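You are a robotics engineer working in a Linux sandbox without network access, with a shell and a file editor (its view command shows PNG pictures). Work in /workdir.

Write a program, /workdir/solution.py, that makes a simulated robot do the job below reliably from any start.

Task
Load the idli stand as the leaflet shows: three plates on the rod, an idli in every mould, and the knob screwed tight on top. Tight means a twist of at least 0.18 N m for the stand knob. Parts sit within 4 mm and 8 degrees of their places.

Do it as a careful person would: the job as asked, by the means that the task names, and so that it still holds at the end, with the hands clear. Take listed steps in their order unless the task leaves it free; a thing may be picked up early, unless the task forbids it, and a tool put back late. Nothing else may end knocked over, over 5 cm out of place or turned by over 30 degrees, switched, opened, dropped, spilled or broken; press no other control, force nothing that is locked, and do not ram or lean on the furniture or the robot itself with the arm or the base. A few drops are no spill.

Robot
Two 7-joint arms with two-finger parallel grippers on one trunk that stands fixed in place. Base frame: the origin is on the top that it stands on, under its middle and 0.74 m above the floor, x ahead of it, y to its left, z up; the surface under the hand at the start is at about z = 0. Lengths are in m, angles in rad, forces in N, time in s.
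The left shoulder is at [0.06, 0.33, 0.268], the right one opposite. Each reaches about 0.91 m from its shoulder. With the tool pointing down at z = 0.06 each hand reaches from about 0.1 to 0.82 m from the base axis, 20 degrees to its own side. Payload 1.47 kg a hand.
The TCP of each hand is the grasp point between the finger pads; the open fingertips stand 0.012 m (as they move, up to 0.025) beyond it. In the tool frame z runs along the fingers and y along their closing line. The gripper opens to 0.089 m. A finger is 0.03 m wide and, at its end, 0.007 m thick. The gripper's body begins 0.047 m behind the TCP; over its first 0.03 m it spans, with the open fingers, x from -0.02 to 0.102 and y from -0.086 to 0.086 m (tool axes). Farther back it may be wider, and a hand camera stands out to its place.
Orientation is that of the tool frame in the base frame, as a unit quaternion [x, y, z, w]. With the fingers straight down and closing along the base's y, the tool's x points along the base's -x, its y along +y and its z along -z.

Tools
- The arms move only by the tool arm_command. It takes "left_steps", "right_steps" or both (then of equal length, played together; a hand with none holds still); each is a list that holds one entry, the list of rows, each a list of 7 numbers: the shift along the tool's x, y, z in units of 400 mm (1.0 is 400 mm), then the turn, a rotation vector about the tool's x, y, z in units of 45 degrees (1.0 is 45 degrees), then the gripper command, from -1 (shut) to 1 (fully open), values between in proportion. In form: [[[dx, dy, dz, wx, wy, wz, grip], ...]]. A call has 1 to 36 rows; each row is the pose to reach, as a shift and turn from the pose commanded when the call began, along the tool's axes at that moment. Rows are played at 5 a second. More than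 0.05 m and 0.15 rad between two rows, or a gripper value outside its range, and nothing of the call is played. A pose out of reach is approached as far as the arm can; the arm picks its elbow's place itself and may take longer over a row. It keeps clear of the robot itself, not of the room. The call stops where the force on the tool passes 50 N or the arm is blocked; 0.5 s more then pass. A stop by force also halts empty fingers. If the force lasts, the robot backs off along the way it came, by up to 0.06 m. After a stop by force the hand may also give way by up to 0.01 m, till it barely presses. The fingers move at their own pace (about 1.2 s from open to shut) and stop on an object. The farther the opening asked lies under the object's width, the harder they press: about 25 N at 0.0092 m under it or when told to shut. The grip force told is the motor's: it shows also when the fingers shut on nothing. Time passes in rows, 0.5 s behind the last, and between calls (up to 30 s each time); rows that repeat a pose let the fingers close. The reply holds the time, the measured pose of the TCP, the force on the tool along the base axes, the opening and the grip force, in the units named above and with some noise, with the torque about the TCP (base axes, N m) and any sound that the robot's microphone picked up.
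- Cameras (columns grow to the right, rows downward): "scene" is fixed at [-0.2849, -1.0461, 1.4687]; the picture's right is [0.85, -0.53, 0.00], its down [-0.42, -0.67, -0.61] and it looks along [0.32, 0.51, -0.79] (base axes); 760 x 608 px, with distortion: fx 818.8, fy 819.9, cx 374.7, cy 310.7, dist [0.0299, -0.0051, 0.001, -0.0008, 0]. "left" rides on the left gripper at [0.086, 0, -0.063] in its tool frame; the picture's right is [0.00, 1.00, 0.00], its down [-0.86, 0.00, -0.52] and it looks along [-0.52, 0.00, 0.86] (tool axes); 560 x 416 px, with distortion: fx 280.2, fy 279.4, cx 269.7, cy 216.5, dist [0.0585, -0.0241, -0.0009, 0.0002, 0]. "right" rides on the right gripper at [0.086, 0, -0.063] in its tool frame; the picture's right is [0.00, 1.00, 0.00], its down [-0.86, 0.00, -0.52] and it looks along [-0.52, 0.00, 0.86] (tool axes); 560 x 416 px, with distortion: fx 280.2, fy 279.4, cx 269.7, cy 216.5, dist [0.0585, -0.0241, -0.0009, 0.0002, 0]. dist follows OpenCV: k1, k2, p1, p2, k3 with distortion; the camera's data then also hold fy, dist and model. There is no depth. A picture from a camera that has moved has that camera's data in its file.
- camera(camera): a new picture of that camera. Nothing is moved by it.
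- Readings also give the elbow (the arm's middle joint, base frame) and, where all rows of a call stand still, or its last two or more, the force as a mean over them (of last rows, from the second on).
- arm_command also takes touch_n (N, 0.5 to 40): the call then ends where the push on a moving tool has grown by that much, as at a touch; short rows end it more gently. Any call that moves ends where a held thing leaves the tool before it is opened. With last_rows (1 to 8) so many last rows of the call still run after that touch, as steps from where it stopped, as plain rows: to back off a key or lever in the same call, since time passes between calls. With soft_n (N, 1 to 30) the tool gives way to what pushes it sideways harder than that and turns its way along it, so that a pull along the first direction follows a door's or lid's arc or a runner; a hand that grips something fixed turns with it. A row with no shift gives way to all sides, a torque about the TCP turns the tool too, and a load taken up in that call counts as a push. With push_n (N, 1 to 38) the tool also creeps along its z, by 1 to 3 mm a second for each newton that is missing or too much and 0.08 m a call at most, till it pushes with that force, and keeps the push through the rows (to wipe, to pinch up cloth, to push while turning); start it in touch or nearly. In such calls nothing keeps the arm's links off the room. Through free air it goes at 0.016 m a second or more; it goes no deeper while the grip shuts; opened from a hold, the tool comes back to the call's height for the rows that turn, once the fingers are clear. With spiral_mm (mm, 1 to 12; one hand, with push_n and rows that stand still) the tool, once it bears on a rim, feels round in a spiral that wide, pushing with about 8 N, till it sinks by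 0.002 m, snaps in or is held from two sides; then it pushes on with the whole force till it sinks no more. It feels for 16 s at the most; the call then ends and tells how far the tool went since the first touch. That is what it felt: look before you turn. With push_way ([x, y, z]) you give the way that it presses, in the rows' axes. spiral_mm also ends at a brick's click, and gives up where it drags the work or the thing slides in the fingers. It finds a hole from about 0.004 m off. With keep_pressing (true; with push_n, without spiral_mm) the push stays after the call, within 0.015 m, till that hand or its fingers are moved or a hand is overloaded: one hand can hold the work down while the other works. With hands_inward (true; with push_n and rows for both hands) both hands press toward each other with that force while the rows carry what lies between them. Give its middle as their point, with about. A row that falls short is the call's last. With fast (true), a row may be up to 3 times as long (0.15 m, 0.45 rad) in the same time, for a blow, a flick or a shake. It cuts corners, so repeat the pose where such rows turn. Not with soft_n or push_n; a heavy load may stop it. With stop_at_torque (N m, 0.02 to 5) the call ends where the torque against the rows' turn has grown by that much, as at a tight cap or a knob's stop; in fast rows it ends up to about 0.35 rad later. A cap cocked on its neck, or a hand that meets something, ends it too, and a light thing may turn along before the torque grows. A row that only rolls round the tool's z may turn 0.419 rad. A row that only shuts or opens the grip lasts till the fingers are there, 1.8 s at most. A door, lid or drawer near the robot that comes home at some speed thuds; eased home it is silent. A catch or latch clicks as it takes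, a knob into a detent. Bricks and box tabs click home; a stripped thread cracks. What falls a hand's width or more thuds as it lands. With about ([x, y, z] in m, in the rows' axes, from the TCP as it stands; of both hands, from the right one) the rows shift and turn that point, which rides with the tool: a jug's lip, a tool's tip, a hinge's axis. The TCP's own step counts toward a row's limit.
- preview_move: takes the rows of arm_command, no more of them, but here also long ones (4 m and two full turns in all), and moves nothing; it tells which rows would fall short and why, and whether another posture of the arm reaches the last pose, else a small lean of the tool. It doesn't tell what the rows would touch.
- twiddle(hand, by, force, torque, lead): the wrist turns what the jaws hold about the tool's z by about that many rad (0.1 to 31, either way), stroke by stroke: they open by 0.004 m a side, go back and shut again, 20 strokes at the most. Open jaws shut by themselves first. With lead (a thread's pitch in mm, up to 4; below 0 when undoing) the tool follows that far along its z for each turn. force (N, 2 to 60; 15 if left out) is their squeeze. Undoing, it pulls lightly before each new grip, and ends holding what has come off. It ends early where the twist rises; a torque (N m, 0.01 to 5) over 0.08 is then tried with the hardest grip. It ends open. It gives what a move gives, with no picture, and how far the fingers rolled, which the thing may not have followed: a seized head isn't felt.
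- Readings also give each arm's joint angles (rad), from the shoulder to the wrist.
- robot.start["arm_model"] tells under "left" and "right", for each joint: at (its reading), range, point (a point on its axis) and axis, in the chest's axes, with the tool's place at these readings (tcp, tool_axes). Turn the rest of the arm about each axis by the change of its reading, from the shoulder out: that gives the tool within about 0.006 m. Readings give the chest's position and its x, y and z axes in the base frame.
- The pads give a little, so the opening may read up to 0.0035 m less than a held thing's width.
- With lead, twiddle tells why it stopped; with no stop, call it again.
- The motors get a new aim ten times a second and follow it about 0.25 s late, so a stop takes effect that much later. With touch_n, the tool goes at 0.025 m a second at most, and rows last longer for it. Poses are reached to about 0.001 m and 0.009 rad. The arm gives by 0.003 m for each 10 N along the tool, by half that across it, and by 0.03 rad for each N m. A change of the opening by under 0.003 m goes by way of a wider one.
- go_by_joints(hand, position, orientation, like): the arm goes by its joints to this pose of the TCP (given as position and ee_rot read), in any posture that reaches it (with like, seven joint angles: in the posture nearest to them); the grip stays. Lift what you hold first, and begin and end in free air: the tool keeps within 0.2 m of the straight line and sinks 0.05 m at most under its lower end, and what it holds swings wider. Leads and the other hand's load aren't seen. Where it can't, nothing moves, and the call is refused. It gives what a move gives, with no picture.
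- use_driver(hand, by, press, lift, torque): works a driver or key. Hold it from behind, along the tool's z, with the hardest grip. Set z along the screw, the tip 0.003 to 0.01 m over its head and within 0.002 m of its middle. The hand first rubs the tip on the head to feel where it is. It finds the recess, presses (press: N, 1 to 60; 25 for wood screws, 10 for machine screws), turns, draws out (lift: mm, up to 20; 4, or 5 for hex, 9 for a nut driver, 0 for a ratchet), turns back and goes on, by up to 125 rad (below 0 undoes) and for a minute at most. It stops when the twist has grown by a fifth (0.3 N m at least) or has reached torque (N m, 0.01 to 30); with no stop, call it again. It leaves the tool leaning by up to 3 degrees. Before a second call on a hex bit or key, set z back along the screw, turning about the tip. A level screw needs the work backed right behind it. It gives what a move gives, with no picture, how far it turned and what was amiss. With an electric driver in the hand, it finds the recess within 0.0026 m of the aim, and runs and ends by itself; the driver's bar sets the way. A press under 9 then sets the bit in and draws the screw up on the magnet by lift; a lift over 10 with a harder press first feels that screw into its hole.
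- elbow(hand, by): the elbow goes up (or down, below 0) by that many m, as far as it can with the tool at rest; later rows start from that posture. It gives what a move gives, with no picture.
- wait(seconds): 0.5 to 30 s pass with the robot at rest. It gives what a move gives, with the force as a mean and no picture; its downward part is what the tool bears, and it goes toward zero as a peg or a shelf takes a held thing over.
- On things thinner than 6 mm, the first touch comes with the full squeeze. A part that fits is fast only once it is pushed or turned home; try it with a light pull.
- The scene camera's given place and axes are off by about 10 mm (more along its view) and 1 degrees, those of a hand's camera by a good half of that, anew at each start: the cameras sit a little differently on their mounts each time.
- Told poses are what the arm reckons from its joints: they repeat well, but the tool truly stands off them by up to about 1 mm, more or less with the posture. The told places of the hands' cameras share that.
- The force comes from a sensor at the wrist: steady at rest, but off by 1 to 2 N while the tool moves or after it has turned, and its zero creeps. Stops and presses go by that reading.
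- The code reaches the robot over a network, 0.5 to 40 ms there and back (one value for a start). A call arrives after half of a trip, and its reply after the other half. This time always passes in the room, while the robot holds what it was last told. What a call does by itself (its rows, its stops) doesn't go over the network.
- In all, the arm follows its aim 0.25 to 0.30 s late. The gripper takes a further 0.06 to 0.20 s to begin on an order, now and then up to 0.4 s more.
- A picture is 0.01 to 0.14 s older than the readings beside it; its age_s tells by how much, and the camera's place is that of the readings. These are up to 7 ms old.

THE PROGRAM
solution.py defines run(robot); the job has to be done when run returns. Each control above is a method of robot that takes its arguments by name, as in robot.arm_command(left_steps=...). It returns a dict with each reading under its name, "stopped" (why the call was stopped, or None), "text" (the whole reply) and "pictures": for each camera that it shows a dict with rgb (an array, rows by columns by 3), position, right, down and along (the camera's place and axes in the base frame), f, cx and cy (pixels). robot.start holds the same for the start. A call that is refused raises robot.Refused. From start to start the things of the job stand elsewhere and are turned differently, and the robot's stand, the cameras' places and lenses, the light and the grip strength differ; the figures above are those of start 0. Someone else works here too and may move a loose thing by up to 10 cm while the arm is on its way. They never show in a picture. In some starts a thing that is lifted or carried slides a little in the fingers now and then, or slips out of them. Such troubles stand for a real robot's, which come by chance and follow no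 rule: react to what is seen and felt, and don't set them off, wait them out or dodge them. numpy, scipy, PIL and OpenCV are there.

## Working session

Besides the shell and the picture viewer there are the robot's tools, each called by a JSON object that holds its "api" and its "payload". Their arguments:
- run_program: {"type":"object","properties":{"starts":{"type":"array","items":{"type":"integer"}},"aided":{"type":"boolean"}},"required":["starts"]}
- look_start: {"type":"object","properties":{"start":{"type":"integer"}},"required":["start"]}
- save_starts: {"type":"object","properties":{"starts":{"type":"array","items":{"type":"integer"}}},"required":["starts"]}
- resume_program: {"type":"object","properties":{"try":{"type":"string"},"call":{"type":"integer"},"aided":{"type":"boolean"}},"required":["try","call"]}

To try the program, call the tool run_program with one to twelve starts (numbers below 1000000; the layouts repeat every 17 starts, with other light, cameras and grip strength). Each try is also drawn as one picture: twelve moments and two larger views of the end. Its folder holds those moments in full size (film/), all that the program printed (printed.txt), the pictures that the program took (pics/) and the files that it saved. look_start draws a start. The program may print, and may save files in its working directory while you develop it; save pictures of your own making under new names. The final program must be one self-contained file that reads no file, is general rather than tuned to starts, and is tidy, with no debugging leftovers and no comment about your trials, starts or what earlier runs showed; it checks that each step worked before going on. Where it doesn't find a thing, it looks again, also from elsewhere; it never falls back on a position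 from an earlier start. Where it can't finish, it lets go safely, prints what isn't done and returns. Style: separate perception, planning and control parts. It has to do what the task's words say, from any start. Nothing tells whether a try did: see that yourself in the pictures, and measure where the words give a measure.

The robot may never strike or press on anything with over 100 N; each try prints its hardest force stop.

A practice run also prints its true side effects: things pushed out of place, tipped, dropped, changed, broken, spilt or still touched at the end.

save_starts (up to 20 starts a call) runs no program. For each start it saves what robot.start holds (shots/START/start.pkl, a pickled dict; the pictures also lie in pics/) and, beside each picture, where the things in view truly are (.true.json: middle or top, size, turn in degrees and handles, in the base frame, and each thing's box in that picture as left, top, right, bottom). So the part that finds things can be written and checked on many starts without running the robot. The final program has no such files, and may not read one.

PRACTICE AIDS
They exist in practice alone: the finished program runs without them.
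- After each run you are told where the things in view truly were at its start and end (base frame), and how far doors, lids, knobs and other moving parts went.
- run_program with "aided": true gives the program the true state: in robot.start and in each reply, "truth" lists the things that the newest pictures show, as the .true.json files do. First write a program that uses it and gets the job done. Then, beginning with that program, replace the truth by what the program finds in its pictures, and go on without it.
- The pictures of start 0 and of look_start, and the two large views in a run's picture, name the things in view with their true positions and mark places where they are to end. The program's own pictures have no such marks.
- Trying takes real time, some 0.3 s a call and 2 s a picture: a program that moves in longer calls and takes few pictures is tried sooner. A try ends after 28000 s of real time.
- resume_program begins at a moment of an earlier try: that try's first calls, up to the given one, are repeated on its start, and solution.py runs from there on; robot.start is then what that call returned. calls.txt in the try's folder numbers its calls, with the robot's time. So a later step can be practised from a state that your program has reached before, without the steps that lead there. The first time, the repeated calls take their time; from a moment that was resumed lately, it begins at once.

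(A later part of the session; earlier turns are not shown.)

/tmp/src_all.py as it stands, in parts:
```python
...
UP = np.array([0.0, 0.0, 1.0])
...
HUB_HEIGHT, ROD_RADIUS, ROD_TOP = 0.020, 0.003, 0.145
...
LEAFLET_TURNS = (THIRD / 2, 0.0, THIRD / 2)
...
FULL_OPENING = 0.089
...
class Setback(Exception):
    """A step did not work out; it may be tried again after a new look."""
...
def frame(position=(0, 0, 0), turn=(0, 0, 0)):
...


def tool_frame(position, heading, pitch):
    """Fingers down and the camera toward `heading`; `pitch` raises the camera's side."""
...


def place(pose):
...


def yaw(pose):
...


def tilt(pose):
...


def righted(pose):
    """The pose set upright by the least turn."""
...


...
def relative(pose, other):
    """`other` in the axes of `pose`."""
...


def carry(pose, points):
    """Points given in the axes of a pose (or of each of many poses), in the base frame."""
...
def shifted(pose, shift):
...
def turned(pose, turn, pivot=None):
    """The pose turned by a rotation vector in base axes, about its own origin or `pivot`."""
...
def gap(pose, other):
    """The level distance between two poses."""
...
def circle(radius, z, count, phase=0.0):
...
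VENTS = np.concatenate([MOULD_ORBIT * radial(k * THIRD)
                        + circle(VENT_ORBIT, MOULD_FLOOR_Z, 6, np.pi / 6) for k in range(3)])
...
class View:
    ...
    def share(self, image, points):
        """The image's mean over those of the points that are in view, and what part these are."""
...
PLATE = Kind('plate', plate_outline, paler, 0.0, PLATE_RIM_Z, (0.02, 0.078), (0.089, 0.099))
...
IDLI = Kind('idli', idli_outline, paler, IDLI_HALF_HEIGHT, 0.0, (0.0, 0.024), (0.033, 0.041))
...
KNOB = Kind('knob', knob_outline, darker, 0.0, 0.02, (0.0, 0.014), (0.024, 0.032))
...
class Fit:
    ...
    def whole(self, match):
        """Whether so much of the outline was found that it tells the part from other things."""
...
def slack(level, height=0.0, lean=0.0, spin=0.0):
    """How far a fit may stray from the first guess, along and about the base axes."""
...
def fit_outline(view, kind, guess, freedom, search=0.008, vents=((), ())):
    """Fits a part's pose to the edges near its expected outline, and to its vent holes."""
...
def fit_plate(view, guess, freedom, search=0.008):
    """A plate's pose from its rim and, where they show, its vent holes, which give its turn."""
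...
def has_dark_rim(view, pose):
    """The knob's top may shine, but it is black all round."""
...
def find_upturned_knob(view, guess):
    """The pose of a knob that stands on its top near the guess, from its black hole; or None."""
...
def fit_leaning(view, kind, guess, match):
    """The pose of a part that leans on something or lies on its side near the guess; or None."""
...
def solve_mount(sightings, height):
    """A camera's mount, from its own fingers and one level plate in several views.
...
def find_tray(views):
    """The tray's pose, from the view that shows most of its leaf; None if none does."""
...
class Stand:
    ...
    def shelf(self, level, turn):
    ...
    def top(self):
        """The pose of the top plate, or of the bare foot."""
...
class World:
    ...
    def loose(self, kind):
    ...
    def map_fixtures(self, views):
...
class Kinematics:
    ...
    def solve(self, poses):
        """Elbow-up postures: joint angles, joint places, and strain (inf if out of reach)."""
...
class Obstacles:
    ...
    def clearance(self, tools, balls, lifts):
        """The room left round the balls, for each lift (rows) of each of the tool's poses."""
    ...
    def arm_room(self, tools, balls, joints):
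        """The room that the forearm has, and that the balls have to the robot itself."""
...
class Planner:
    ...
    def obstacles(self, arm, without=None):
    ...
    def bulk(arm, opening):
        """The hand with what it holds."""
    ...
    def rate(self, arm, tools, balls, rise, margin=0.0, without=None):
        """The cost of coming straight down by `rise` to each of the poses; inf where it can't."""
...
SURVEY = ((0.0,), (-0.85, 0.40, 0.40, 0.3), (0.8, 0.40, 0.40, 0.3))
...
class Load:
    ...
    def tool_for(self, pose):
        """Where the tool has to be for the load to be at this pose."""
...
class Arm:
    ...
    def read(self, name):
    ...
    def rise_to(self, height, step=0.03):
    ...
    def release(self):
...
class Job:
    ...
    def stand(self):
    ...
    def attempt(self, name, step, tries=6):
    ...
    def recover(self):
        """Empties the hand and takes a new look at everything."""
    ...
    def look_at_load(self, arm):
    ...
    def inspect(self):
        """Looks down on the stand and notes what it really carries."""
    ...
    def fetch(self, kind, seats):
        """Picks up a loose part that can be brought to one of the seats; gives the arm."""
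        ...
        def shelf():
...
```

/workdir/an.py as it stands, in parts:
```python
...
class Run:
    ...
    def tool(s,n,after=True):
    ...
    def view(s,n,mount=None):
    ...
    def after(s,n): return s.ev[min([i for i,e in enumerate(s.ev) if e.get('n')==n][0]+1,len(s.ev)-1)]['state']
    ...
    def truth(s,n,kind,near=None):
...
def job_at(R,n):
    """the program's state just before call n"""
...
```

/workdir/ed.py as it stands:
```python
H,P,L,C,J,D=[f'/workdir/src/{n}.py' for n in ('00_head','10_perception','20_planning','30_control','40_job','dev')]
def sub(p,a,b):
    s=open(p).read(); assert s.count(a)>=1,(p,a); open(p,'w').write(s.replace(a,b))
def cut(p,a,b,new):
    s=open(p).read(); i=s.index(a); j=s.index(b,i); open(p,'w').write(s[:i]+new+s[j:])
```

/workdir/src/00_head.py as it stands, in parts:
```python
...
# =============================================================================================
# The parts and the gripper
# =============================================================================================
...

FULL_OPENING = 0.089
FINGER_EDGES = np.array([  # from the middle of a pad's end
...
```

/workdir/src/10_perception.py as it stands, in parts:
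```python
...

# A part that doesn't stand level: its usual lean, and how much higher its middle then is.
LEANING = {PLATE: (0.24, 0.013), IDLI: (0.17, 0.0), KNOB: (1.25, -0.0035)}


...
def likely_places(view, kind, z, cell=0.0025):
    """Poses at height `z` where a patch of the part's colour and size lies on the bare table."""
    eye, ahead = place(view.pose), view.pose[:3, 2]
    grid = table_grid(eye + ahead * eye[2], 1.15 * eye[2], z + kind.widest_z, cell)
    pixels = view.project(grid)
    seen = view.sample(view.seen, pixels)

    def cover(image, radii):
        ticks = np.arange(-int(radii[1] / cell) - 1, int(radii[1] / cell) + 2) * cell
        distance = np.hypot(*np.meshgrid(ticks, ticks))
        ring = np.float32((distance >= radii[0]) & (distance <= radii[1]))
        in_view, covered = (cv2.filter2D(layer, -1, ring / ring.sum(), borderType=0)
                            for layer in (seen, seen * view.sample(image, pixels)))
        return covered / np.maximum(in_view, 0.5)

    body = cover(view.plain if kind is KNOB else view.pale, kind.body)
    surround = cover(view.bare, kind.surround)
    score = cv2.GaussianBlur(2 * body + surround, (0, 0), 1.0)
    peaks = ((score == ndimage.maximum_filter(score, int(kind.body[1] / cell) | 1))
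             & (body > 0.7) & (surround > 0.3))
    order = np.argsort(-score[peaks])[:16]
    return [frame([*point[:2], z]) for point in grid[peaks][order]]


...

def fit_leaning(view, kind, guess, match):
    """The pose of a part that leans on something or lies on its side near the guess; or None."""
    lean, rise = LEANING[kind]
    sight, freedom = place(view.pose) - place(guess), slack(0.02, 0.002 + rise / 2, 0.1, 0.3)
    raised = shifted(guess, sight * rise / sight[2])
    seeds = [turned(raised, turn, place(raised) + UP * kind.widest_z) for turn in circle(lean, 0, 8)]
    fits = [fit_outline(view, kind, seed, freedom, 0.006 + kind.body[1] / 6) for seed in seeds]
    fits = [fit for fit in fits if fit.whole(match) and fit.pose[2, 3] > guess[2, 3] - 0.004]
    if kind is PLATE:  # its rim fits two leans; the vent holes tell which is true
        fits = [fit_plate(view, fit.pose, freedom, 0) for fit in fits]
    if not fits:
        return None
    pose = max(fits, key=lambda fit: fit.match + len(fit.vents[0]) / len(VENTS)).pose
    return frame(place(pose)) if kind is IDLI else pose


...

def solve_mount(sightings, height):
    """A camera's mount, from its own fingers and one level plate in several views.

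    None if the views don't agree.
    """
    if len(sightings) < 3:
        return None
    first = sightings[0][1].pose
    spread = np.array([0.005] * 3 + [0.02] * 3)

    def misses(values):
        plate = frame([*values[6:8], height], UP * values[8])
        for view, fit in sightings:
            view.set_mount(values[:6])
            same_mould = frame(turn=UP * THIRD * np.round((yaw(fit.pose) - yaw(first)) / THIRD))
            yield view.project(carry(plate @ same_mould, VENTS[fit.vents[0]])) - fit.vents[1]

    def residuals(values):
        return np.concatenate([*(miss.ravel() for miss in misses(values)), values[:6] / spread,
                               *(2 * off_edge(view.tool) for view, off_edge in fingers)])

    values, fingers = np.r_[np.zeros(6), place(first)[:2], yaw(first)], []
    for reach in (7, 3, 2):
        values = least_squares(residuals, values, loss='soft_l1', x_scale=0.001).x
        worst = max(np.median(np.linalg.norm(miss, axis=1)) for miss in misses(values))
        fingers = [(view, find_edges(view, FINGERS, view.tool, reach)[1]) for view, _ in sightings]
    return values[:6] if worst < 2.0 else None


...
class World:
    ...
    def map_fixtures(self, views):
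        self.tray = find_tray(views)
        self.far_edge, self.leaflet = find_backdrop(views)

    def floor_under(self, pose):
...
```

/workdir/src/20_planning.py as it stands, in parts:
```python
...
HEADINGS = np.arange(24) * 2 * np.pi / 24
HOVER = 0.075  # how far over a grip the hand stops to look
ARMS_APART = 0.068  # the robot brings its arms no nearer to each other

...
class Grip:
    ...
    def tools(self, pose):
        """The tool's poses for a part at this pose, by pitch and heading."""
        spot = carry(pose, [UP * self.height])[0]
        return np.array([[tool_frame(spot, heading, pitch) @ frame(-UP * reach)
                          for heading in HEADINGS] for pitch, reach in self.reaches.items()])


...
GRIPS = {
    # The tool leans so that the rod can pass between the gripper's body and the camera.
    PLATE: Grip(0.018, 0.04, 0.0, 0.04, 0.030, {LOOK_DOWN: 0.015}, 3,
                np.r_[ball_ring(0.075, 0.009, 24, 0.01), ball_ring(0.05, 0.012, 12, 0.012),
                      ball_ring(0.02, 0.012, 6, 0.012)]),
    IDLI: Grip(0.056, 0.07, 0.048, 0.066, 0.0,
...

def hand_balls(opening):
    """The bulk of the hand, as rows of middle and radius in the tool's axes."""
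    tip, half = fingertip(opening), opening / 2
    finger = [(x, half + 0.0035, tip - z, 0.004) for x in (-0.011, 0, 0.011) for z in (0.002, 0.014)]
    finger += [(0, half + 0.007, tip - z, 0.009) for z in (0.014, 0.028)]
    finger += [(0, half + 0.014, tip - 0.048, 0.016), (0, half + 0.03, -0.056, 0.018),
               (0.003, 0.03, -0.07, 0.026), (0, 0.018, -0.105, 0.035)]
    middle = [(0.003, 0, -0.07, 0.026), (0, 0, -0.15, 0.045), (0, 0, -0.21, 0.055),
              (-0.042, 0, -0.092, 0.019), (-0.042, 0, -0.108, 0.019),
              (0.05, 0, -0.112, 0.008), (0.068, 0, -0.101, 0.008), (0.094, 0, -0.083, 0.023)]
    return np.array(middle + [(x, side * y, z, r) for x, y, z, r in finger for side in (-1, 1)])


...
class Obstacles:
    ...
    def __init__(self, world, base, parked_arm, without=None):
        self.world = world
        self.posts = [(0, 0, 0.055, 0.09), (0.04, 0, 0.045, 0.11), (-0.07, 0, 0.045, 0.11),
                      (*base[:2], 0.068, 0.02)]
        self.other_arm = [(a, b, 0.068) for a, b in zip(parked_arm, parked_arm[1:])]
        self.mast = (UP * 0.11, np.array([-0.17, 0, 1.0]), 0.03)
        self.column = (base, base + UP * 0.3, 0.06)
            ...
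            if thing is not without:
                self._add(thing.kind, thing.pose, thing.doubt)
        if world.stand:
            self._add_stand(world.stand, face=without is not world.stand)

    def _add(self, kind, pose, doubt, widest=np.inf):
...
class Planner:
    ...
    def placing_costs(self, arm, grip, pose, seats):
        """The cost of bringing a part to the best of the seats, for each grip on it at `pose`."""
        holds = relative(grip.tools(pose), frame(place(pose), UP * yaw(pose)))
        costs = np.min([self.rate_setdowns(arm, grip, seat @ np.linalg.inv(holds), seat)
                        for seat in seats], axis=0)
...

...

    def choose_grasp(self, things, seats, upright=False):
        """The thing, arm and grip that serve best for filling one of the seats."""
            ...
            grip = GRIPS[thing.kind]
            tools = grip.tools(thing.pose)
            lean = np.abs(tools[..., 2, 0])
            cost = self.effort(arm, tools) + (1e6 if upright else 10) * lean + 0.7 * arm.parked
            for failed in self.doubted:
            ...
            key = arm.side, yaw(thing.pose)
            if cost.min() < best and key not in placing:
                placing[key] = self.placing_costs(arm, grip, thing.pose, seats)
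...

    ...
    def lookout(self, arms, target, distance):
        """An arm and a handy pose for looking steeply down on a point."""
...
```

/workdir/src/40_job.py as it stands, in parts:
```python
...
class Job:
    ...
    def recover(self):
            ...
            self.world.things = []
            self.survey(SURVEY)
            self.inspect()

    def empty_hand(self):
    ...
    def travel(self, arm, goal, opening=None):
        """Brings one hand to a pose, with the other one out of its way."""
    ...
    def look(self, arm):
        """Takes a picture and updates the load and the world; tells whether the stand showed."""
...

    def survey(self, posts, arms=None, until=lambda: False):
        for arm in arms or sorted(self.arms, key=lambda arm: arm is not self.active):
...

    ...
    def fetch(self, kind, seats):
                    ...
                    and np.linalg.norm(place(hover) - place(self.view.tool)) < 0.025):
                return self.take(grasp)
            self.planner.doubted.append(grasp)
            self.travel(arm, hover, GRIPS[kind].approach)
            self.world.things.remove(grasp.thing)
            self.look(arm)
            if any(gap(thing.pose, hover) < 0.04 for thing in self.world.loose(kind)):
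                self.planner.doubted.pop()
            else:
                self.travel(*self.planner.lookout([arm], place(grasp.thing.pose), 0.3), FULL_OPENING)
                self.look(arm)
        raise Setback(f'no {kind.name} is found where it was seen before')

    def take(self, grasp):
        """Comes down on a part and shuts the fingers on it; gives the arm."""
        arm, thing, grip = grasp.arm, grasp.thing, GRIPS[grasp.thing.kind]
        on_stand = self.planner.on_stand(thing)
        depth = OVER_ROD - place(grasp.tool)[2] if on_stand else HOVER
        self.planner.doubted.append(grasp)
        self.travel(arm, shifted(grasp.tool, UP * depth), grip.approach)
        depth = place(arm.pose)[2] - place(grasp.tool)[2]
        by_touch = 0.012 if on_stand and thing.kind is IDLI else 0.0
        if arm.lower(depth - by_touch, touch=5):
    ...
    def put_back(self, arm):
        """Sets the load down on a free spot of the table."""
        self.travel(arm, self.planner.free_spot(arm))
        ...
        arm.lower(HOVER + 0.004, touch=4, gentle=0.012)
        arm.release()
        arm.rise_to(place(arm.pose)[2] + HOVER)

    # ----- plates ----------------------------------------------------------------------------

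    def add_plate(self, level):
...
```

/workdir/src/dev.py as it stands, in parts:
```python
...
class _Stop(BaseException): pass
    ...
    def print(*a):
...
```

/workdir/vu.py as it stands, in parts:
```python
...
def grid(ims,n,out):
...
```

```bash
cd /workdir && cat > /tmp/e.py <<'E'
from ed import *
sub(P,'''# A part that doesn't stand level: its usual lean, and how much higher its middle then is.
LEANING = {PLATE: (0.24, 0.013), IDLI: (0.17, 0.0), KNOB: (1.25, -0.0035)}
''','''# A part that doesn't stand level: its usual lean, its middle's rise, and the directions to try.
LEANING = {PLATE: (0.24, 0.013, 6), IDLI: (0.17, 0.0, 6), KNOB: (1.17, -0.0035, 24)}
''')
cut(P,'def fit_leaning(','def solve_mount(','''def find_leaning(view, kind, guess, match):
    """The pose of a part that leans on something or lies on its side near the guess; or None."""
    lean, rise, count = LEANING[kind]
    sight, freedom = place(view.pose) - place(guess), slack(0.02, max(0.002, rise * 0.7), 0.1, 0.2)
    raised = shifted(guess, sight * rise / sight[2])
    seeds = [turned(raised, turn, place(raised) + UP * kind.widest_z)
             for turn in circle(lean, 0, count)]
    fits = [fit_outline(view, kind, seed, freedom, 0.005 + kind.body[1] / 5) for seed in seeds]
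    fits = [fit for fit in fits if fit.whole(match) and fit.pose[2, 3] > guess[2, 3] - 0.004]
    if kind is PLATE:  # its rim fits two leans; the vent holes tell which is true
        fits = [fit_plate(view, fit.pose, freedom, 0) for fit in fits]
    if not fits:
        return None
    pose = max(fits, key=lambda fit: fit.match + len(fit.vents[0]) / len(VENTS)).pose
    return frame(place(pose)) if kind is IDLI else pose


def find_loose(view, kind, guess):
    """The pose of a part that lies about at the guess, in whatever way; or None."""
    if kind is KNOB and not has_dark_rim(view, guess):
        return None
    level = fit_outline(view, kind, guess, slack(0.02, view.height_doubt))
    free, _ = view.share(view.bare, carry(guess, circle(np.mean(kind.surround), kind.widest_z, 24)))
    pose = find_upturned_knob(view, guess) if kind is KNOB else None
    if pose is None and view.calibrated and free > 0.6 and level.in_view > 0.55 and level.match < 0.85:
        pose = find_leaning(view, kind, guess, max(0.75, level.match + 0.1))
    if pose is None and level.whole(0.7) and (kind is not KNOB or has_dark_rim(view, level.pose)):
        pose = frame([*place(level.pose)[:2], place(guess)[2]])
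        pose = fit_plate(view, pose, slack(0.02), 0).pose if kind is PLATE else pose
    return pose


''')
# planning
sub(L,'''        spot = carry(pose, [UP * self.height])[0]
        return np.array([[tool_frame(spot, heading, pitch) @ frame(-UP * reach)
                          for heading in HEADINGS] for pitch, reach in self.reaches.items()])
''','''        spot, lean = place(pose) + UP * self.height, pose @ np.linalg.inv(righted(pose))
        return np.array([[lean @ tool_frame(spot, heading, pitch) @ frame(-UP * reach)
                          for heading in HEADINGS] for pitch, reach in self.reaches.items()])
''')
sub(L,'''def hand_balls(opening):''','''def tipping_tools(knob):
    """The tool's poses for a fallen knob, pitched so that pitching back will raise its top."""
    toward_top, (low, high) = np.arctan2(knob[1, 2], knob[0, 2]), TIPPING_PITCHES
    ways = [(toward_top, low), (toward_top, low + 0.2),
            (toward_top + np.pi, high - 0.2), (toward_top + np.pi, high)]
    if knob[2, 2] < -0.7:
        ways = product(HEADINGS, TIPPING_PITCHES)
    spot = carry(knob, [UP * GRIPS[KNOB].height])[0]
    return np.array([tool_frame(spot, *way) @ frame(-UP * 0.022) for way in ways])


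def tipped(hold):
    """The hold to reckon with so that a fallen knob is put down as upright as the hand allows."""
    pitch = np.arctan2(hold[0, 2], -hold[2, 2])
    return turned(hold, (0, pitch - np.clip(pitch, *TIPPING_PITCHES), 0),
                  carry(hold, [UP * GRIPS[KNOB].height])[0])


def hand_balls(opening):''')
sub(L,'''ARMS_APART = 0.068''','''TIPPING_PITCHES = (-0.52, 0.85)  # how far the hand can pitch with its fingertips at the table
ARMS_APART = 0.068''')
sub(L,'''                self._add(thing.kind, thing.pose, thing.doubt)
''','''                rise = thing.kind.body[1] * np.sin(tilt(thing.pose)) - thing.kind.widest_z
                self._add(thing.kind, shifted(thing.middle, UP * rise), thing.doubt)
''')
sub(L,'''        holds = relative(grip.tools(pose), frame(place(pose), UP * yaw(pose)))
''','''        holds = relative(grip.tools(pose), pose)
''')
sub(L,'''            tools = grip.tools(thing.pose)
            lean = np.abs(tools[..., 2, 0])
''','''            tools = tipping_tools(thing.pose) if thing.fallen else grip.tools(thing.pose)
            lean = np.abs(tools[..., 2, :2]).sum(axis=-1)
''')
sub(L,'''    def choose_grasp(self, things, seats, upright=False):''','''    def choose_grasp(self, things, seats):''')
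sub(L,'(1e6 if upright else 10) * lean','10 * lean')
sub(L,'if cost.min() < best and key not in placing:','if cost.min() < best and key not in placing and not thing.fallen:')
sub(J,'''                return self.take(grasp)
            self.planner.doubted.append(grasp)
            self.travel(arm, hover, GRIPS[kind].approach)
            self.world.things.remove(grasp.thing)
            self.look(arm)
            if any(gap(thing.pose, hover) < 0.04 for thing in self.world.loose(kind)):
                self.planner.doubted.pop()
            else:
                self.travel(*self.planner.lookout([arm], place(grasp.thing.pose), 0.3), FULL_OPENING)
                self.look(arm)
        raise Setback(f'no {kind.name} is found where it was seen before')
''','''                self.take(grasp)
                if not grasp.thing.fallen:
                    return arm
                arm.load.hold = tipped(arm.load.hold)
                self.look_down_on(arm, self.put_back(arm))
            else:
                self.look_before(grasp, hover)
        raise Setback(f'no {kind.name} is found where it was seen before')

    def look_before(self, grasp, hover):
        """Checks from just over a grip that the thing is still there, and looks round if it isn't."""
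        arm, kind = grasp.arm, grasp.thing.kind
        self.planner.doubted.append(grasp)
        self.travel(arm, hover, GRIPS[kind].approach)
        self.world.things.remove(grasp.thing)
        self.look(arm)
        if any(gap(thing.middle, hover) < 0.04 for thing in self.world.loose(kind)):
            self.planner.doubted.pop()
        else:
            self.look_down_on(arm, place(grasp.thing.pose))
''')
sub(J,'''    def survey(self, posts''','''    def look_down_on(self, arm, spot):
        self.travel(*self.planner.lookout([arm], spot, 0.3), FULL_OPENING)
        self.look(arm)

    def survey(self, posts''')
sub(J,'''        """Sets the load down on a free spot of the table."""''','''        """Sets the load down on a free spot of the table; gives that spot."""''')
sub(J,'''        arm.release()
        arm.rise_to(place(arm.pose)[2] + HOVER)
''','''        arm.release()
        spot = place(arm.pose)
        arm.rise_to(spot[2] + HOVER)
        return spot
''')
E
PYTHONPATH=. python3 /tmp/e.py && grep -n "upright" src/40_job.py src/20_planning.py | head; export OMP_NUM_THREADS=1; python3 t24.py -v 021_start{0,1,3,5} & python3 t24.py -v 021_start{8,9,10,12}; wait
```

```text
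src/40_job.py:437:        """Brings open, upright fingers round the knob; gives the arm, its pose and its stroke."""
src/20_planning.py:118:    """The hold to reckon with so that a fallen knob is put down as upright as the hand allows."""
src/20_planning.py:146:    """What one arm has to keep clear of: the things as upright posts, the robot as bars."""
src/20_planning.py:426:        """The arm that can turn the upright knob farthest at a time, its first pose and that angle."""
021_start8 0.83s/pic 50:knob(0.17,-0.04) d0.29 e1.3 t66/66 | 52:knob(0.17,-0.04) d0.20 e0.6 t66/66
021_start9 0.72s/pic 37:knob(0.02,-0.03) d0.58 e358.2 t68/0 | 52:knob(0.36,-0.15) d0.28 e2.5 t180/180 | 54:knob(0.36,-0.15) d0.19 e2.8 t180/180
021_start10 0.77s/pic 52:knob(0.16,-0.06) d0.28 e1.3 t180/180 | 54:knob(0.16,-0.06) d0.24 e1.2 t180/180 | 71:knob(0.16,-0.06) d0.51 e1.4 t180/180
021_start12 0.80s/pic 37:knob(0.42,-0.56) d0.75 e535.7 t69/0 | 80:plate(0.44,-0.58) d0.76 e11.4 t11/11
021_start0 0.73s/pic 51:knob(0.46,-0.19) d0.28 e3.0 t180/180
021_start1 0.83s/pic 52:knob(0.51,-0.41) d0.35 e3.3 t180/180 | 54:knob(0.51,-0.41) d0.35 e3.2 t180/180 | 66:knob(0.51,-0.41) d0.30 e3.1 t180/180 | 68:knob(0.51,-0.41) d0.26 e2.8 t180/180 | 70:plate(0.49,-0.31) d0.46 e9.0 t12/12 | 70:knob(0.51,-0.42) d0.48 e2.8 t180/180 | 72:knob(0.51,-0.42) d0.65 e2.6 t180/180 | 75:knob(0.51,-0.42) d0.54 e4.9 t180/180
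021_start3 0.87s/pic 52:knob(0.46,0.17) d0.34 e1.1 t70/68 | 54:knob(0.46,0.17) d0.25 e1.3 t66/68 | 69:knob(0.45,0.17) d0.51 e2.2 t69/68 | 72:knob(0.45,0.17) d0.51 e2.0 t66/68 | 74:knob(0.46,0.17) d0.69 e2.2 t69/68
021_start5 0.72s/pic 54:knob(0.18,-0.20) d0.29 e2.1 t180/180 | 56:knob(0.18,-0.20) d0.29 e2.0 t180/180
```

```bash
cd /workdir && cat > /tmp/e.py <<'E'
from ed import *
sub(J,'''            self.survey(SURVEY)
            self.inspect()''','''            self.survey(SURVEY)
            self.world.map_fixtures(self.overviews.values())
            self.inspect()''')
sub(P,'''        self.tray = find_tray(views)
''','''        tray = find_tray(views)
        self.tray = self.tray if tray is None else tray
''')
E
PYTHONPATH=. python3 /tmp/e.py && cat > x_drop.py <<'E'

MOST_SETBACKS = 16
def _drop_test(self):
    self.attempt('b', self.get_bearings); self.attempt('c', self.calibrate_on_table)
    rng = np.random.default_rng(int(abs(self.stand.pose[0, 3]) * 1e6))
    def drop_plate():
        arm = self.fetch(PLATE, lambda: [self.stand.shelf(0, LEAFLET_TURNS[0])])
        self.look_at_load(arm); off = rng.normal(0, .03, 2)
        tools = np.array([arm.load.tool_for(frame(place(t.pose) + [*off, .12], UP * h)) for t in self.world.loose(IDLI) if gap(t.pose, self.stand.pose) > .2 for h in HEADINGS])
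        self.travel(arm, tools[self.planner.rate(arm, tools, self.planner.bulk(arm, .04), 0.0).argmin()]); arm.release(); self.recover()
        print('plates', [round(np.degrees(tilt(t.pose))) for t in self.world.loose(PLATE)])
        keep = max(self.world.loose(PLATE), key=lambda t: tilt(t.pose)).pose; loose = self.world.loose
        self.world.loose = lambda k: [t for t in loose(k) if k is not PLATE or _sys._getframe(1).f_code.co_name == '_note' or self.stand.turns or gap(t.pose, keep) < .12]
    self.attempt('dp', drop_plate); self.attempt('p', partial(self.add_plate, 0))
    seats = lambda: [frame(place(self.stand.pose) + UP * ROD_TOP)]
    def drop_knob(last):
        arm = self.fetch(KNOB, seats)
        if last: return self.put_back(arm)
        self.travel(arm, turned(shifted(arm.pose, UP * 0.13), rng.normal(0, 0.15, 3))); arm.release(); self.recover()
        print('knobs', [round(np.degrees(tilt(t.pose))) for t in self.world.loose(KNOB)])
    for last in (0, 0, 1): self.attempt('k', partial(drop_knob, last))
Job.run = _drop_test
E
python3 build.py dev x_drop.py
```

```text
2171 lines
```

{"api": "run_program", "payload": {"starts": [0,3,8,10], "aided": true}}

```text
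start 0: the program ran to its end; ended at 472 s after 225 calls; force stops 0; side effects: none; picture: runs/023_start0/film.png
truly, at the start (base frame, m): idli stand foot middle [0.268, -0.02, 0.072], turned -90.0 degrees; idli plate middle [0.208, 0.181, 0.019], turned -87.0 degrees; frozen idli middle [0.303, -0.144, 0.015], turned -125.0 degrees; frozen idli middle [0.222, -0.345, 0.017], turned -17.0 degrees; frozen idli middle [0.121, -0.448, 0.013], turned -23.0 degrees; idli plate middle [0.501, 0.182, 0.019], turned -34.0 degrees; frozen idli middle [0.402, -0.497, 0.013], turned -97.0 degrees; frozen idli middle [0.282, -0.486, 0.013], turned 162.0 degrees; idli plate middle [0.332, 0.44, 0.019], turned 45.0 degrees; frozen idli middle [0.268, -0.246, 0.017], turned 95.0 degrees; frozen idli middle [0.358, -0.252, 0.017], turned -118.0 degrees; frozen idli middle [0.396, -0.368, 0.017], turned -90.0 degrees; stand knob middle [0.426, -0.087, 0.015], turned -158.0 degrees; steel tray middle [0.318, -0.29, 0.005], turned -90.0 degrees; idli stand leaflet middle [0.603, -0.165, 0.133], turned -92.0 degrees
truly, at the end (base frame, m): idli stand foot middle [0.268, -0.02, 0.072], turned -90.0 degrees; idli plate middle [0.208, 0.181, 0.019], turned -87.0 degrees; frozen idli middle [0.303, -0.144, 0.015], turned -125.0 degrees; frozen idli middle [0.222, -0.345, 0.017], turned -17.0 degrees; frozen idli middle [0.121, -0.448, 0.013], turned -23.0 degrees; idli plate middle [0.263, -0.241, 0.048], turned -73.0 degrees; frozen idli middle [0.402, -0.497, 0.013], turned -97.0 degrees; frozen idli middle [0.112, -0.091, 0.013], turned 107.0 degrees; frozen idli middle [0.282, -0.486, 0.013], turned 162.0 degrees; idli plate middle [0.268, -0.02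, 0.039], turned 150.0 degrees; frozen idli middle [0.358, -0.252, 0.017], turned -118.0 degrees; frozen idli middle [0.396, -0.368, 0.017], turned -90.0 degrees; stand knob middle [0.445, -0.086, 0.015], turned -133.0 degrees; steel tray middle [0.318, -0.29, 0.005], turned -90.0 degrees; idli stand leaflet middle [0.603, -0.165, 0.133], turned -92.0 degrees; star die middle [0.268, 0.94, 0.026], turned -90.0 degrees
73 plates [0, 0, 0]
144 knobs [70, 64]
144 k: no arm finds a grip on the knob
160 k: no arm finds a grip on the knob
175 k: no arm finds a grip on the knob
192 k: no arm finds a grip on the knob
208 k: no arm finds a grip on the knob
225 k: no arm finds a grip on the knob
Traceback (most recent call last):
  File "solution.py", line 2145, in run
    spy.job.run()
    ~~~~~~~~~~~^^
  File "solution.py", line 2169, in _drop_test
    for last in (0, 0, 1): self.attempt('k', partial(drop_knob, last))
                           ~~~~~~~~~~~~^^^^^^^^^^^^^^^^^^^^^^^^^^^^^^^
  File "solution.py", line 1666, in attempt
    raise GiveUp
<run_path>.GiveUp

start 3: the program ran to its end; ended at 476 s after 225 calls; force stops 0; side effects: none; picture: runs/023_start3/film.png
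truly, at the start (base frame, m): idli stand foot middle [0.336, 0.055, 0.072], turned 29.0 degrees; idli plate middle [0.281, 0.284, 0.019], turned -83.0 degrees; frozen idli middle [0.161, 0.142, 0.013], turned -171.0 degrees; frozen idli middle [0.382, -0.394, 0.013], turned 119.0 degrees; frozen idli middle [0.269, -0.249, 0.017], turned -30.0 degrees; idli plate middle [0.526, 0.289, 0.019], turned -38.0 degrees; frozen idli middle [0.273, -0.096, 0.017], turned -137.0 degrees; frozen idli middle [0.421, -0.231, 0.017], turned 45.0 degrees; frozen idli middle [0.518, -0.353, 0.013], turned -43.0 degrees; idli plate middle [0.308, 0.568, 0.019], turned -35.0 degrees; frozen idli middle [0.435, -0.09, 0.017], turned 15.0 degrees; frozen idli middle [0.518, -0.212, 0.014], turned -89.0 degrees; frozen idli middle [0.263, -0.397, 0.013], turned 176.0 degrees; stand knob middle [0.512, 0.047, 0.015], turned -7.0 degrees; steel tray middle [0.37, -0.184, 0.005], turned -89.0 degrees; idli stand leaflet middle [0.662, -0.05, 0.133], turned -90.0 degrees
truly, at the end (base frame, m): idli stand foot middle [0.336, 0.056, 0.072], turned 29.0 degrees; idli plate middle [0.281, 0.284, 0.019], turned -83.0 degrees; frozen idli middle [0.161, 0.142, 0.013], turned -171.0 degrees; idli plate middle [0.526, 0.289, 0.019], turned -38.0 degrees; frozen idli middle [0.273, -0.096, 0.017], turned -137.0 degrees; frozen idli middle [0.421, -0.231, 0.017], turned 45.0 degrees; idli plate middle [0.336, 0.056, 0.039], turned 30.0 degrees; frozen idli middle [0.435, -0.09, 0.017], turned 15.0 degrees; frozen idli middle [0.518, -0.212, 0.014], turned -89.0 degrees; stand knob middle [0.454, 0.088, 0.015], turned -81.0 degrees; steel tray middle [0.37, -0.184, 0.005], turned -89.0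 degrees; idli stand leaflet middle [0.662, -0.05, 0.133], turned -90.0 degrees
74 plates [10, 0, 0]
142 knobs [63, 67]
142 k: no arm finds a grip on the knob
159 k: no arm finds a grip on the knob
175 k: no arm finds a grip on the knob
191 k: no arm finds a grip on the knob
207 k: no arm finds a grip on the knob
225 k: no arm finds a grip on the knob
Traceback (most recent call last):
  File "solution.py", line 2145, in run
    spy.job.run()
    ~~~~~~~~~~~^^
  File "solution.py", line 2169, in _drop_test
    for last in (0, 0, 1): self.attempt('k', partial(drop_knob, last))
                           ~~~~~~~~~~~~^^^^^^^^^^^^^^^^^^^^^^^^^^^^^^^
  File "solution.py", line 1666, in attempt
    raise GiveUp
<run_path>.GiveUp

start 8: the program ran to its end; ended at 494 s after 242 calls; force stops 0; side effects: none; picture: runs/023_start8/film.png
truly, at the start (base frame, m): idli stand foot middle [0.346, -0.044, 0.072], turned 1.0 degrees; idli plate middle [0.226, 0.202, 0.019], turned -175.0 degrees; frozen idli middle [0.116, -0.091, 0.013], turned -9.0 degrees; frozen idli middle [0.458, -0.211, 0.017], turned 51.0 degrees; frozen idli middle [0.171, -0.464, 0.013], turned -20.0 degrees; idli plate middle [0.477, 0.206, 0.019], turned 78.0 degrees; frozen idli middle [0.371, -0.296, 0.017], turned -174.0 degrees; frozen idli middle [0.144, -0.207, 0.013], turned -78.0 degrees; frozen idli middle [0.258, -0.481, 0.013], turned 80.0 degrees; idli plate middle [0.328, 0.434, 0.019], turned 82.0 degrees; frozen idli middle [0.209, -0.11, 0.013], turned -53.0 degrees; frozen idli middle [0.491, 0.005, 0.013], turned -5.0 degrees; frozen idli middle [0.47, -0.377, 0.017], turned 151.0 degrees; stand knob middle [0.226, -0.014, 0.015], turned -124.0 degrees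; idli stand leaflet middle [0.655, -0.16, 0.133], turned -94.0 degrees; steel tray middle [0.368, -0.29, 0.005], turned -90.0 degrees
truly, at the end (base frame, m): idli stand foot middle [0.347, -0.043, 0.072], turned 1.0 degrees; idli plate middle [0.226, 0.202, 0.019], turned -175.0 degrees; frozen idli middle [0.119, -0.087, 0.013], turned -8.0 degrees; frozen idli middle [0.458, -0.211, 0.017], turned 51.0 degrees; idli plate middle [0.477, 0.206, 0.019], turned 78.0 degrees; frozen idli middle [0.371, -0.296, 0.017], turned -174.0 degrees; frozen idli middle [0.144, -0.211, 0.013], turned -76.0 degrees; frozen idli middle [0.258, -0.481, 0.013], turned 80.0 degrees; idli plate middle [0.347, -0.043, 0.039], turned 1.0 degrees; frozen idli middle [0.21, -0.114, 0.013], turned -57.0 degrees; frozen idli middle [0.491, 0.005, 0.013], turned -5.0 degrees; frozen idli middle [0.47, -0.377, 0.017], turned 151.0 degrees; stand knob middle [0.196, -0.042, 0.015], turned 111.0 degrees; steel tray middle [0.368, -0.29, 0.005], turned -90.0 degrees; idli stand leaflet middle [0.655, -0.16, 0.133], turned -94.0 degrees; star die middle [0.318, 0.94, 0.026], turned -90.0 degrees
70 plates [1, 0, 0]
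141 knobs [180, 65]
154 k: no arm finds a grip on the knob
172 k: no arm finds a grip on the knob
190 k: no arm finds a grip on the knob
208 k: no arm finds a grip on the knob
225 k: no arm finds a grip on the knob
242 k: no arm finds a grip on the knob
Traceback (most recent call last):
  File "solution.py", line 2145, in run
    spy.job.run()
    ~~~~~~~~~~~^^
  File "solution.py", line 2169, in _drop_test
    for last in (0, 0, 1): self.attempt('k', partial(drop_knob, last))
                           ~~~~~~~~~~~~^^^^^^^^^^^^^^^^^^^^^^^^^^^^^^^
  File "solution.py", line 1666, in attempt
    raise GiveUp
<run_path>.GiveUp

start 10: the program ran to its end; ended at 715 s after 353 calls; force stops 0; side effects: none; picture: runs/023_start10/film.png
truly, at the start (base frame, m): idli stand foot middle [0.338, -0.04, 0.072], turned -88.0 degrees; idli plate middle [0.269, 0.175, 0.019], turned -108.0 degrees; frozen idli middle [0.29, -0.212, 0.017], turned -90.0 degrees; frozen idli middle [0.178, -0.295, 0.013], turned 155.0 degrees; frozen idli middle [0.184, -0.097, 0.013], turned 124.0 degrees; idli plate middle [0.521, 0.174, 0.019], turned -59.0 degrees; frozen idli middle [0.368, -0.212, 0.017], turned -90.0 degrees; frozen idli middle [0.374, -0.351, 0.017], turned -106.0 degrees; frozen idli middle [0.189, -0.437, 0.013], turned 122.0 degrees; idli plate middle [0.331, 0.433, 0.019], turned -55.0 degrees; frozen idli middle [0.514, -0.264, 0.015], turned 126.0 degrees; frozen idli middle [0.475, -0.082, 0.013], turned -59.0 degrees; frozen idli middle [0.382, -0.468, 0.013], turned 149.0 degrees; stand knob middle [0.213, 0.005, 0.015], turned 159.0 degrees; steel tray middle [0.368, -0.29, 0.005], turned -90.0 degrees; idli stand leaflet middle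 [0.67, -0.187, 0.133], turned -88.0 degrees
truly, at the end (base frame, m): idli stand foot middle [0.338, -0.039, 0.072], turned -88.0 degrees; idli plate middle [0.338, -0.038, 0.039], turned -88.0 degrees; frozen idli middle [0.29, -0.212, 0.017], turned -90.0 degrees; frozen idli middle [0.178, -0.295, 0.013], turned 155.0 degrees; frozen idli middle [0.184, -0.097, 0.013], turned 124.0 degrees; idli plate middle [0.413, -0.365, 0.038], turned 15.0 degrees; frozen idli middle [0.368, -0.212, 0.017], turned -90.0 degrees; frozen idli middle [0.189, -0.437, 0.013], turned 122.0 degrees; idli plate middle [0.331, 0.433, 0.019], turned -55.0 degrees; frozen idli middle [0.514, -0.264, 0.015], turned 126.0 degrees; frozen idli middle [0.475, -0.082, 0.013], turned -59.0 degrees; frozen idli middle [0.382, -0.468, 0.013], turned 149.0 degrees; stand knob middle [0.096, 0.272, 0.016], turned 36.0 degrees; steel tray middle [0.368, -0.29, 0.005], turned -90.0 degrees; idli stand leaflet middle [0.67, -0.187, 0.133], turned -88.0 degrees
73 plates [0, 0, 0]
142 knobs [66, 0]
182 knobs [68, 62]
182 k: no arm finds a grip on the knob
242 k: no knob is to be seen
259 k: no arm finds a grip on the knob
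319 k: no knob is to be seen
336 k: no arm finds a grip on the knob
353 k: no arm finds a grip on the knob
Traceback (most recent call last):
  File "solution.py", line 2145, in run
    spy.job.run()
    ~~~~~~~~~~~^^
  File "solution.py", line 2169, in _drop_test
    for last in (0, 0, 1): self.attempt('k', partial(drop_knob, last))
                           ~~~~~~~~~~~~^^^^^^^^^^^^^^^^^^^^^^^^^^^^^^^
  File "solution.py", line 1666, in attempt
    raise GiveUp
<run_path>.GiveUp
```

```bash
cd /workdir && cat > /tmp/a.py <<'E'
from an import *
for s,ns in ((0,(73,144)),(3,(142,)),(8,(70,141,154)),(10,(73,142,182))):
  R=Run(f'023_start{s}')
  for n in ns:
    k='plate' if n<100 else 'knob'
    print(s,n,[(tuple(np.round(place(p),3).tolist()),round(np.degrees(tilt(p))),round(d*1e3,1)) for kk,p,d in R.after(n)['things'] if kk==k],{(tuple(t['centre']),t['tilt']) for m in range(n-16,n) for t in R.truth(m,k)})
E
python3 -c "import sys; sys.path.insert(0,'.'); exec(open('/tmp/a.py').read())" | cut -c1-350; python3 an.py 023_start8 142 154; python3 an.py 023_start10 143 166
```

```text
0 73 [((0.208, 0.18, 0.0), 0, np.float64(2.7)), ((0.332, 0.439, 0.0), 0, np.float64(2.7)), ((0.268, -0.247, 0.004), 0, np.float64(22.3))] {((0.263, -0.241, 0.048), 0), ((0.332, 0.44, 0.019), 0), ((0.208, 0.181, 0.019), 0)}
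0 144 [((0.061, -0.016, 0.009), 70, np.float64(2.8)), ((0.432, -0.087, 0.008), 64, np.float64(2.4))] {((0.445, -0.086, 0.015), 66)}
3 142 [((0.043, -0.009, 0.009), 63, np.float64(2.9)), ((0.465, 0.079, 0.008), 67, np.float64(2.5))] {((0.454, 0.088, 0.015), 66)}
8 70 [((0.121, -0.124, 0.021), 1, np.float64(2.7)), ((0.477, 0.207, 0.0), 0, np.float64(3.4)), ((0.226, 0.203, 0.0), 0, np.float64(3.4))] {((0.119, -0.125, 0.035), 1), ((0.226, 0.202, 0.019), 0), ((0.477, 0.206, 0.019), 0)}
8 141 [((0.224, -0.07, 0.03), 180, np.float64(2.4)), ((0.0, -0.042, 0.009), 65, np.float64(3.0))] {((0.224, -0.07, 0.015), 180)}
8 154 [((0.0, -0.042, 0.009), 65, np.float64(3.0)), ((0.209, -0.048, 0.008), 66, np.float64(1.6))] {((0.196, -0.042, 0.015), 66), ((0.224, -0.07, 0.015), 180), ((0.223, -0.07, 0.015), 180), ((0.188, -0.034, 0.095), 101), ((0.187, -0.035, 0.018), 101), ((0.227, -0.066, 0.056), 180)}
10 73 [((0.269, 0.176, 0.0), 0, np.float64(2.6)), ((0.329, 0.434, 0.0), 0, np.float64(2.7)), ((0.41, -0.364, 0.004), 0, np.float64(20.2))] {((0.413, -0.365, 0.038), 17), ((0.269, 0.175, 0.019), 0), ((0.331, 0.433, 0.019), 0)}
10 142 [((0.062, 0.013, 0.009), 66, np.float64(2.8)), ((0.11, -0.012, 0.0), 0, np.float64(2.7))] {((0.104, -0.014, 0.015), 66)}
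10 182 [((0.098, 0.256, 0.008), 68, np.float64(3.4)), ((0.059, 0.02, 0.008), 62, np.float64(2.8))] {((0.096, 0.272, 0.016), 90), ((0.102, 0.271, 0.016), 76)}
142 L look_before/travel t287 p220.2,-80.7,104.0 h-105/30 o55.9 F1,-0,0 Mz0.09
143 L look/look_at_load PIC
144 L take/travel t288 p220.4,-81.7,104.3 h-105/30 o55.9 F1,-0,0 Mz0.09
145 L take/lower t292 p220.2,-82.3,29.3 h-105/30 o55.9 F0,-0,0 Mz0.00
146 L take/set_fingers t294 p220.1,-82.3,29.5 h-105/30 o31.6 F-0,0,0 Mz0.00
147 L fetch/take t296 p223.7,-77.4,69.7 h-105/30 o31.6 F0,-0,-0 Mz-0.01
148 L put_back/travel t300 p198.1,-39.6,109.9 h150/-49 o31.6 F-1,0,-0 Mz-0.05
149 L look/look_at_load PIC
150 L put_back/lower t305 p197.6,-40.3,32.8 h150/-49 o31.6 F-0,1,4 Mz-0.01
151 L release/set_fingers t306 p197.9,-40.5,31.4 h150/-49 o43.5 F0,-0,-0 Mz-0.01
152 L put_back/rise_to t308 p197.1,-39.6,107.2 h150/-49 o43.5 F0,-0,-0 Mz-0.02
153 L look_down_on/travel t310 p250.0,-40.7,237.0 h-180/-26 o88.3 F0,0,0 Mz0.01
154 L look/look_at_load PIC
   >> k: no arm finds a grip on the knob
143 L look_before/travel t287 p116.4,-12.6,110.4 h165/-20 o56.1 F-1,-1,1 Mz-0.09
144 L look/look_at_load PIC
145 L take/travel t292 p116.7,-13.1,153.4 h-43/10 o56.1 F1,1,-1 Mz0.02
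146 L take/travel t294 p116.9,-12.8,107.8 h4/18 o56.1 F1,1,-0 Mz0.04
147 L take/lower t298 p116.6,-13.5,33.9 h3/18 o56.1 F0,-0,-0 Mz0.01
148 L take/set_fingers t299 p116.6,-13.4,33.9 h3/18 o31.5 F0,0,0 Mz0.00
149 L fetch/take t301 p116.5,-13.4,75.0 h3/18 o31.5 F0,0,-1 Mz0.00
150 L put_back/travel t307 p144.2,19.3,109.3 h-151/-38 o31.5 F-2,-2,1 Mz-0.06
151 L put_back/travel t308 p148.6,25.1,109.0 h179/-49 o31.5 F-2,-2,1 Mz-0.20
152 L look/look_at_load PIC
153 L put_back/lower t313 p148.7,24.6,34.6 h179/-49 o31.5 F0,0,0 Mz0.03 STOP touch
154 L release/set_fingers t314 p148.7,24.6,34.6 h179/-49 o43.7 F0,0,0 Mz0.02
155 L put_back/rise_to t316 p148.1,25.6,109.7 h179/-49 o43.7 F0,-0,0 Mz0.00
156 L look_down_on/travel t317 p200.3,24.6,239.6 h180/-26 o88.4 F0,-0,0 Mz0.01
157 L look/look_at_load PIC
158 L look_before/travel t322 p139.2,25.4,111.3 h-23/-1 o55.6 F2,2,-2 Mz0.01
159 L look_before/travel t323 p136.5,25.6,111.7 h-15/0 o55.6 F2,1,-2 Mz0.03
160 L look/look_at_load PIC
161 L take/travel t325 p136.2,25.6,110.7 h-15/-0 o55.6 F2,1,-2 Mz0.03
162 L take/lower t328 p135.8,25.9,36.5 h-15/-0 o55.6 F0,-0,-0 Mz0.01
163 L take/set_fingers t330 p135.8,26.0,36.6 h-15/-0 o31.5 F0,-0,0 Mz0.01
164 L fetch/take t332 p135.7,25.7,77.4 h-15/-0 o31.5 F0,-0,-0 Mz0.01
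165 L drop_knob/travel t334 p136.1,25.7,207.1 h-31/6 o31.5 F0,-0,-0 Mz0.00
166 L release/set_fingers t335 p136.1,25.7,207.0 h-31/6 o44.3 F0,-0,-0 Mz0.00
```

```bash
cd /workdir && cat > /tmp/a.py <<'E'
from an import *
for s,n in ((0,145),(3,143),(8,155)):
  R=Run(f'023_start{s}'); j=job_at(R,n); t=max(j.world.loose(KNOB),key=lambda t:t.pose[0,3]); tools=tipping_tools(t.pose)
  print(s,place(t.middle),'top toward',np.degrees(np.arctan2(t.pose[1,2],t.pose[0,2])),'stand',place(j.stand.pose),gap(t.middle,j.stand.pose))
  for a in j.arms:
    o=j.planner.obstacles(a,t); q,jo,c=a.kinematics.solve(tools); b=hand_balls(.056)
    print('  ',a.side,c,o.clearance(tools,b,[0,.02,.05,.075]).min(0)*1e3,o.arm_room(tools,b,jo)*1e3)
E
python3 -c "import sys; sys.path.insert(0,'.'); exec(open('/tmp/a.py').read())" | cut -c1-350; python3 an.py 023_start0 74 86; python3 an.py 023_start10 74 84
```

```text
0 [ 0.45 -0.09  0.02] top toward 2.9362189721124823 stand [ 0.27 -0.02  0.  ] 0.19378029620092907
   left [0.22 0.13 0.45  inf] [-69.01 -48.56 -51.22 -93.96] [ 48.94  99.98  13.76 -36.49]
   right [0.07 0.04 1.72 1.75] [-69.01 -48.56 -51.22 -93.96] [ 53.86 105.58  18.5  -35.69]
3 [0.45 0.09 0.02] top toward 142.57562180716818 stand [0.34 0.06 0.  ] 0.11988313562562057
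   left [   inf  10.46  63.62 129.25] [-5.24 -3.39 -6.32 -7.76] [121.83 102.57 107.83  59.58]
   right [0.69 0.33 0.94 1.27] [-5.24 -3.39 -6.32 -7.76] [85.19 91.14 84.37 89.79]
74 L look_before/travel t154 p329.8,447.1,118.6 h-75/-31 o39.7 F1,0,1 Mz-0.11
75 L travel/raise_elbow t156 p329.8,446.9,118.4 h-75/-31 o39.7 F1,0,1 Mz-0.08
76 L look/look_at_load PIC
77 L take/travel t157 p330.6,446.4,118.3 h-75/-31 o39.7 F1,0,1 Mz-0.08
78 L take/lower t161 p330.5,446.6,42.7 h-75/-31 o39.7 F0,0,0 Mz0.00
79 L take/set_fingers t162 p330.4,446.5,42.7 h-75/-31 o17.9 F-0,-0,0 Mz-0.02
80 L fetch/take t164 p329.9,446.7,83.1 h-75/-31 o17.9 F0,0,-1 Mz-0.01
81 L thread_plate/look_at_load PIC
82 L thread_plate/travel t169 p107.3,131.8,228.9 h-11/-31 o17.9 F1,-0,-1 Mz0.03
83 L travel/raise_elbow t171 p107.3,131.5,229.0 h-11/-31 o17.9 F1,-0,-1 Mz0.01
84 L look/look_at_load PIC
85 L thread_plate/travel t174 p262.7,-22.6,207.6 h30/-30 o17.9 F1,-1,-1 Mz0.09
86 L thread_plate/look_at_load PIC
74 L look_before/travel t152 p264.6,170.0,118.0 h60/-31 o39.9 F0,0,-1 Mz0.02
75 L travel/raise_elbow t154 p264.8,169.6,118.2 h60/-31 o39.9 F1,0,-1 Mz0.06
76 L look/look_at_load PIC
77 L take/travel t155 p265.1,168.6,116.9 h60/-31 o39.9 F1,0,-1 Mz0.06
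78 L take/lower t159 p265.5,169.3,43.6 h60/-31 o39.9 F0,0,0 Mz0.02
79 L take/set_fingers t160 p265.5,169.3,43.6 h60/-31 o18.1 F0,-0,0 Mz0.00
80 L fetch/take t162 p265.3,169.4,84.9 h60/-31 o18.1 F-0,0,-1 Mz-0.01
81 L thread_plate/look_at_load PIC
82 L thread_plate/travel t165 p123.9,10.7,228.3 h39/-31 o18.1 F0,0,-1 Mz-0.02
83 L look/look_at_load PIC
84 L thread_plate/travel t167 p338.8,-44.4,208.8 h80/-31 o18.1 F-0,-0,-1 Mz-0.01Traceback (most recent call last):
  File "<string>", line 1, in <module>
    import sys; sys.path.insert(0,'.'); exec(open('/tmp/a.py').read())
                                        ~~~~^^^^^^^^^^^^^^^^^^^^^^^^^^
  File "<string>", line 3, in <module>
ValueError: max() iterable argument is empty
```

```bash
cd /workdir && cat > /tmp/e.py <<'E'
from ed import *
sub(P,'''             & (body > 0.7) & (surround > 0.3))''','''             & (body > 0.7) & (surround > 0.3)
             & (np.linalg.norm(grid[..., :2], axis=-1) > MAST_FOOT_RADIUS))''')
sub(H,'''FULL_OPENING = 0.089''','''MAST_FOOT_RADIUS = 0.085
FULL_OPENING = 0.089''')
sub(H,'# The parts and the gripper','# The parts and the robot')
cut(L,'def tipping_tools(','def hand_balls(','''def tipping_tool(spot, heading, pitch):
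    """A grip on the knob with the very ends of the fingers, which lets the hand pitch far."""
    return tool_frame(spot, heading, pitch) @ frame(-UP * 0.022)


def tipped(hold):
    """The hold to reckon with so that a fallen knob is put down as upright as the hand allows."""
    pitch = np.clip(np.arctan2(hold[0, 2], -hold[2, 2]), *TIPPING_PITCHES)
    return np.linalg.inv(tipping_tool(UP * GRIPS[KNOB].height, 0.0, pitch))


def grip_choices(thing):
    """The tool's poses for a thing, and how far each leans or would leave a fallen knob leaning."""
    if not thing.fallen:
        tools = GRIPS[thing.kind].tools(thing.pose)
        return tools, np.abs(tools[..., 2, :2]).sum(axis=-1)
    x, y, z = thing.pose[:3, 2]
    headings = np.arctan2(y, x) + (HEADINGS if z < -0.7 else HEADINGS[::6])
    tools = np.array([tipping_tool(place(thing.middle), heading, pitch)
                      for heading in headings for pitch in np.linspace(*TIPPING_PITCHES, 6)])
    return tools, np.array([tilt(relative(hold, tipped(hold))) for hold in relative(tools, thing.pose)])


''')
sub(L,'''            tools = tipping_tools(thing.pose) if thing.fallen else grip.tools(thing.pose)
            lean = np.abs(tools[..., 2, :2]).sum(axis=-1)
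''','''            tools, lean = grip_choices(thing)
''')
sub('x_drop.py',"    self.attempt('dp', drop_plate); self.attempt","    self.attempt")
sub('x_drop.py',"(0, 0, 1): self.attempt('k', partial(drop_knob, last))","(0, 0, 0, 1): self.attempt('k', partial(drop_knob, last), 2)")
E
PYTHONPATH=. python3 /tmp/e.py; cat > /tmp/a.py <<'E'
from an import *
for s,n in ((0,144),(3,142),(8,154),(10,182)):
  R=Run(f'023_start{s}'); R.calls[n]['state']=R.after(n); j=job_at(R,n); t=max(j.world.loose(KNOB),key=lambda t:t.pose[0,3]); j.world.things=[x for x in j.world.things if x.kind is not KNOB or x is t]
  try:
    g=j.planner.choose_grasp([t],[]); h=relative(g.tool,t.pose); print(s,g.arm.side,g.tool[2,0],h[:3,2],np.degrees(tilt(relative(h,tipped(h)))))
  except Setback as e: print(s,e)
E
python3 -c "import sys; sys.path.insert(0,'.'); exec(open('/tmp/a.py').read())" | cut -c1-350; python3 build.py dev x_drop.py
```

```text
0 left 0.2974302873255929 [-0.73  0.   -0.68] 17.140759199712043
3 left 0.7512804051402926 [ 0.3   0.92 -0.26] 66.69362573564948
8 left 0.2974302873255928 [-0.75  0.   -0.66] 18.5625886005661
10 no arm finds a grip on the knob
2177 lines
```

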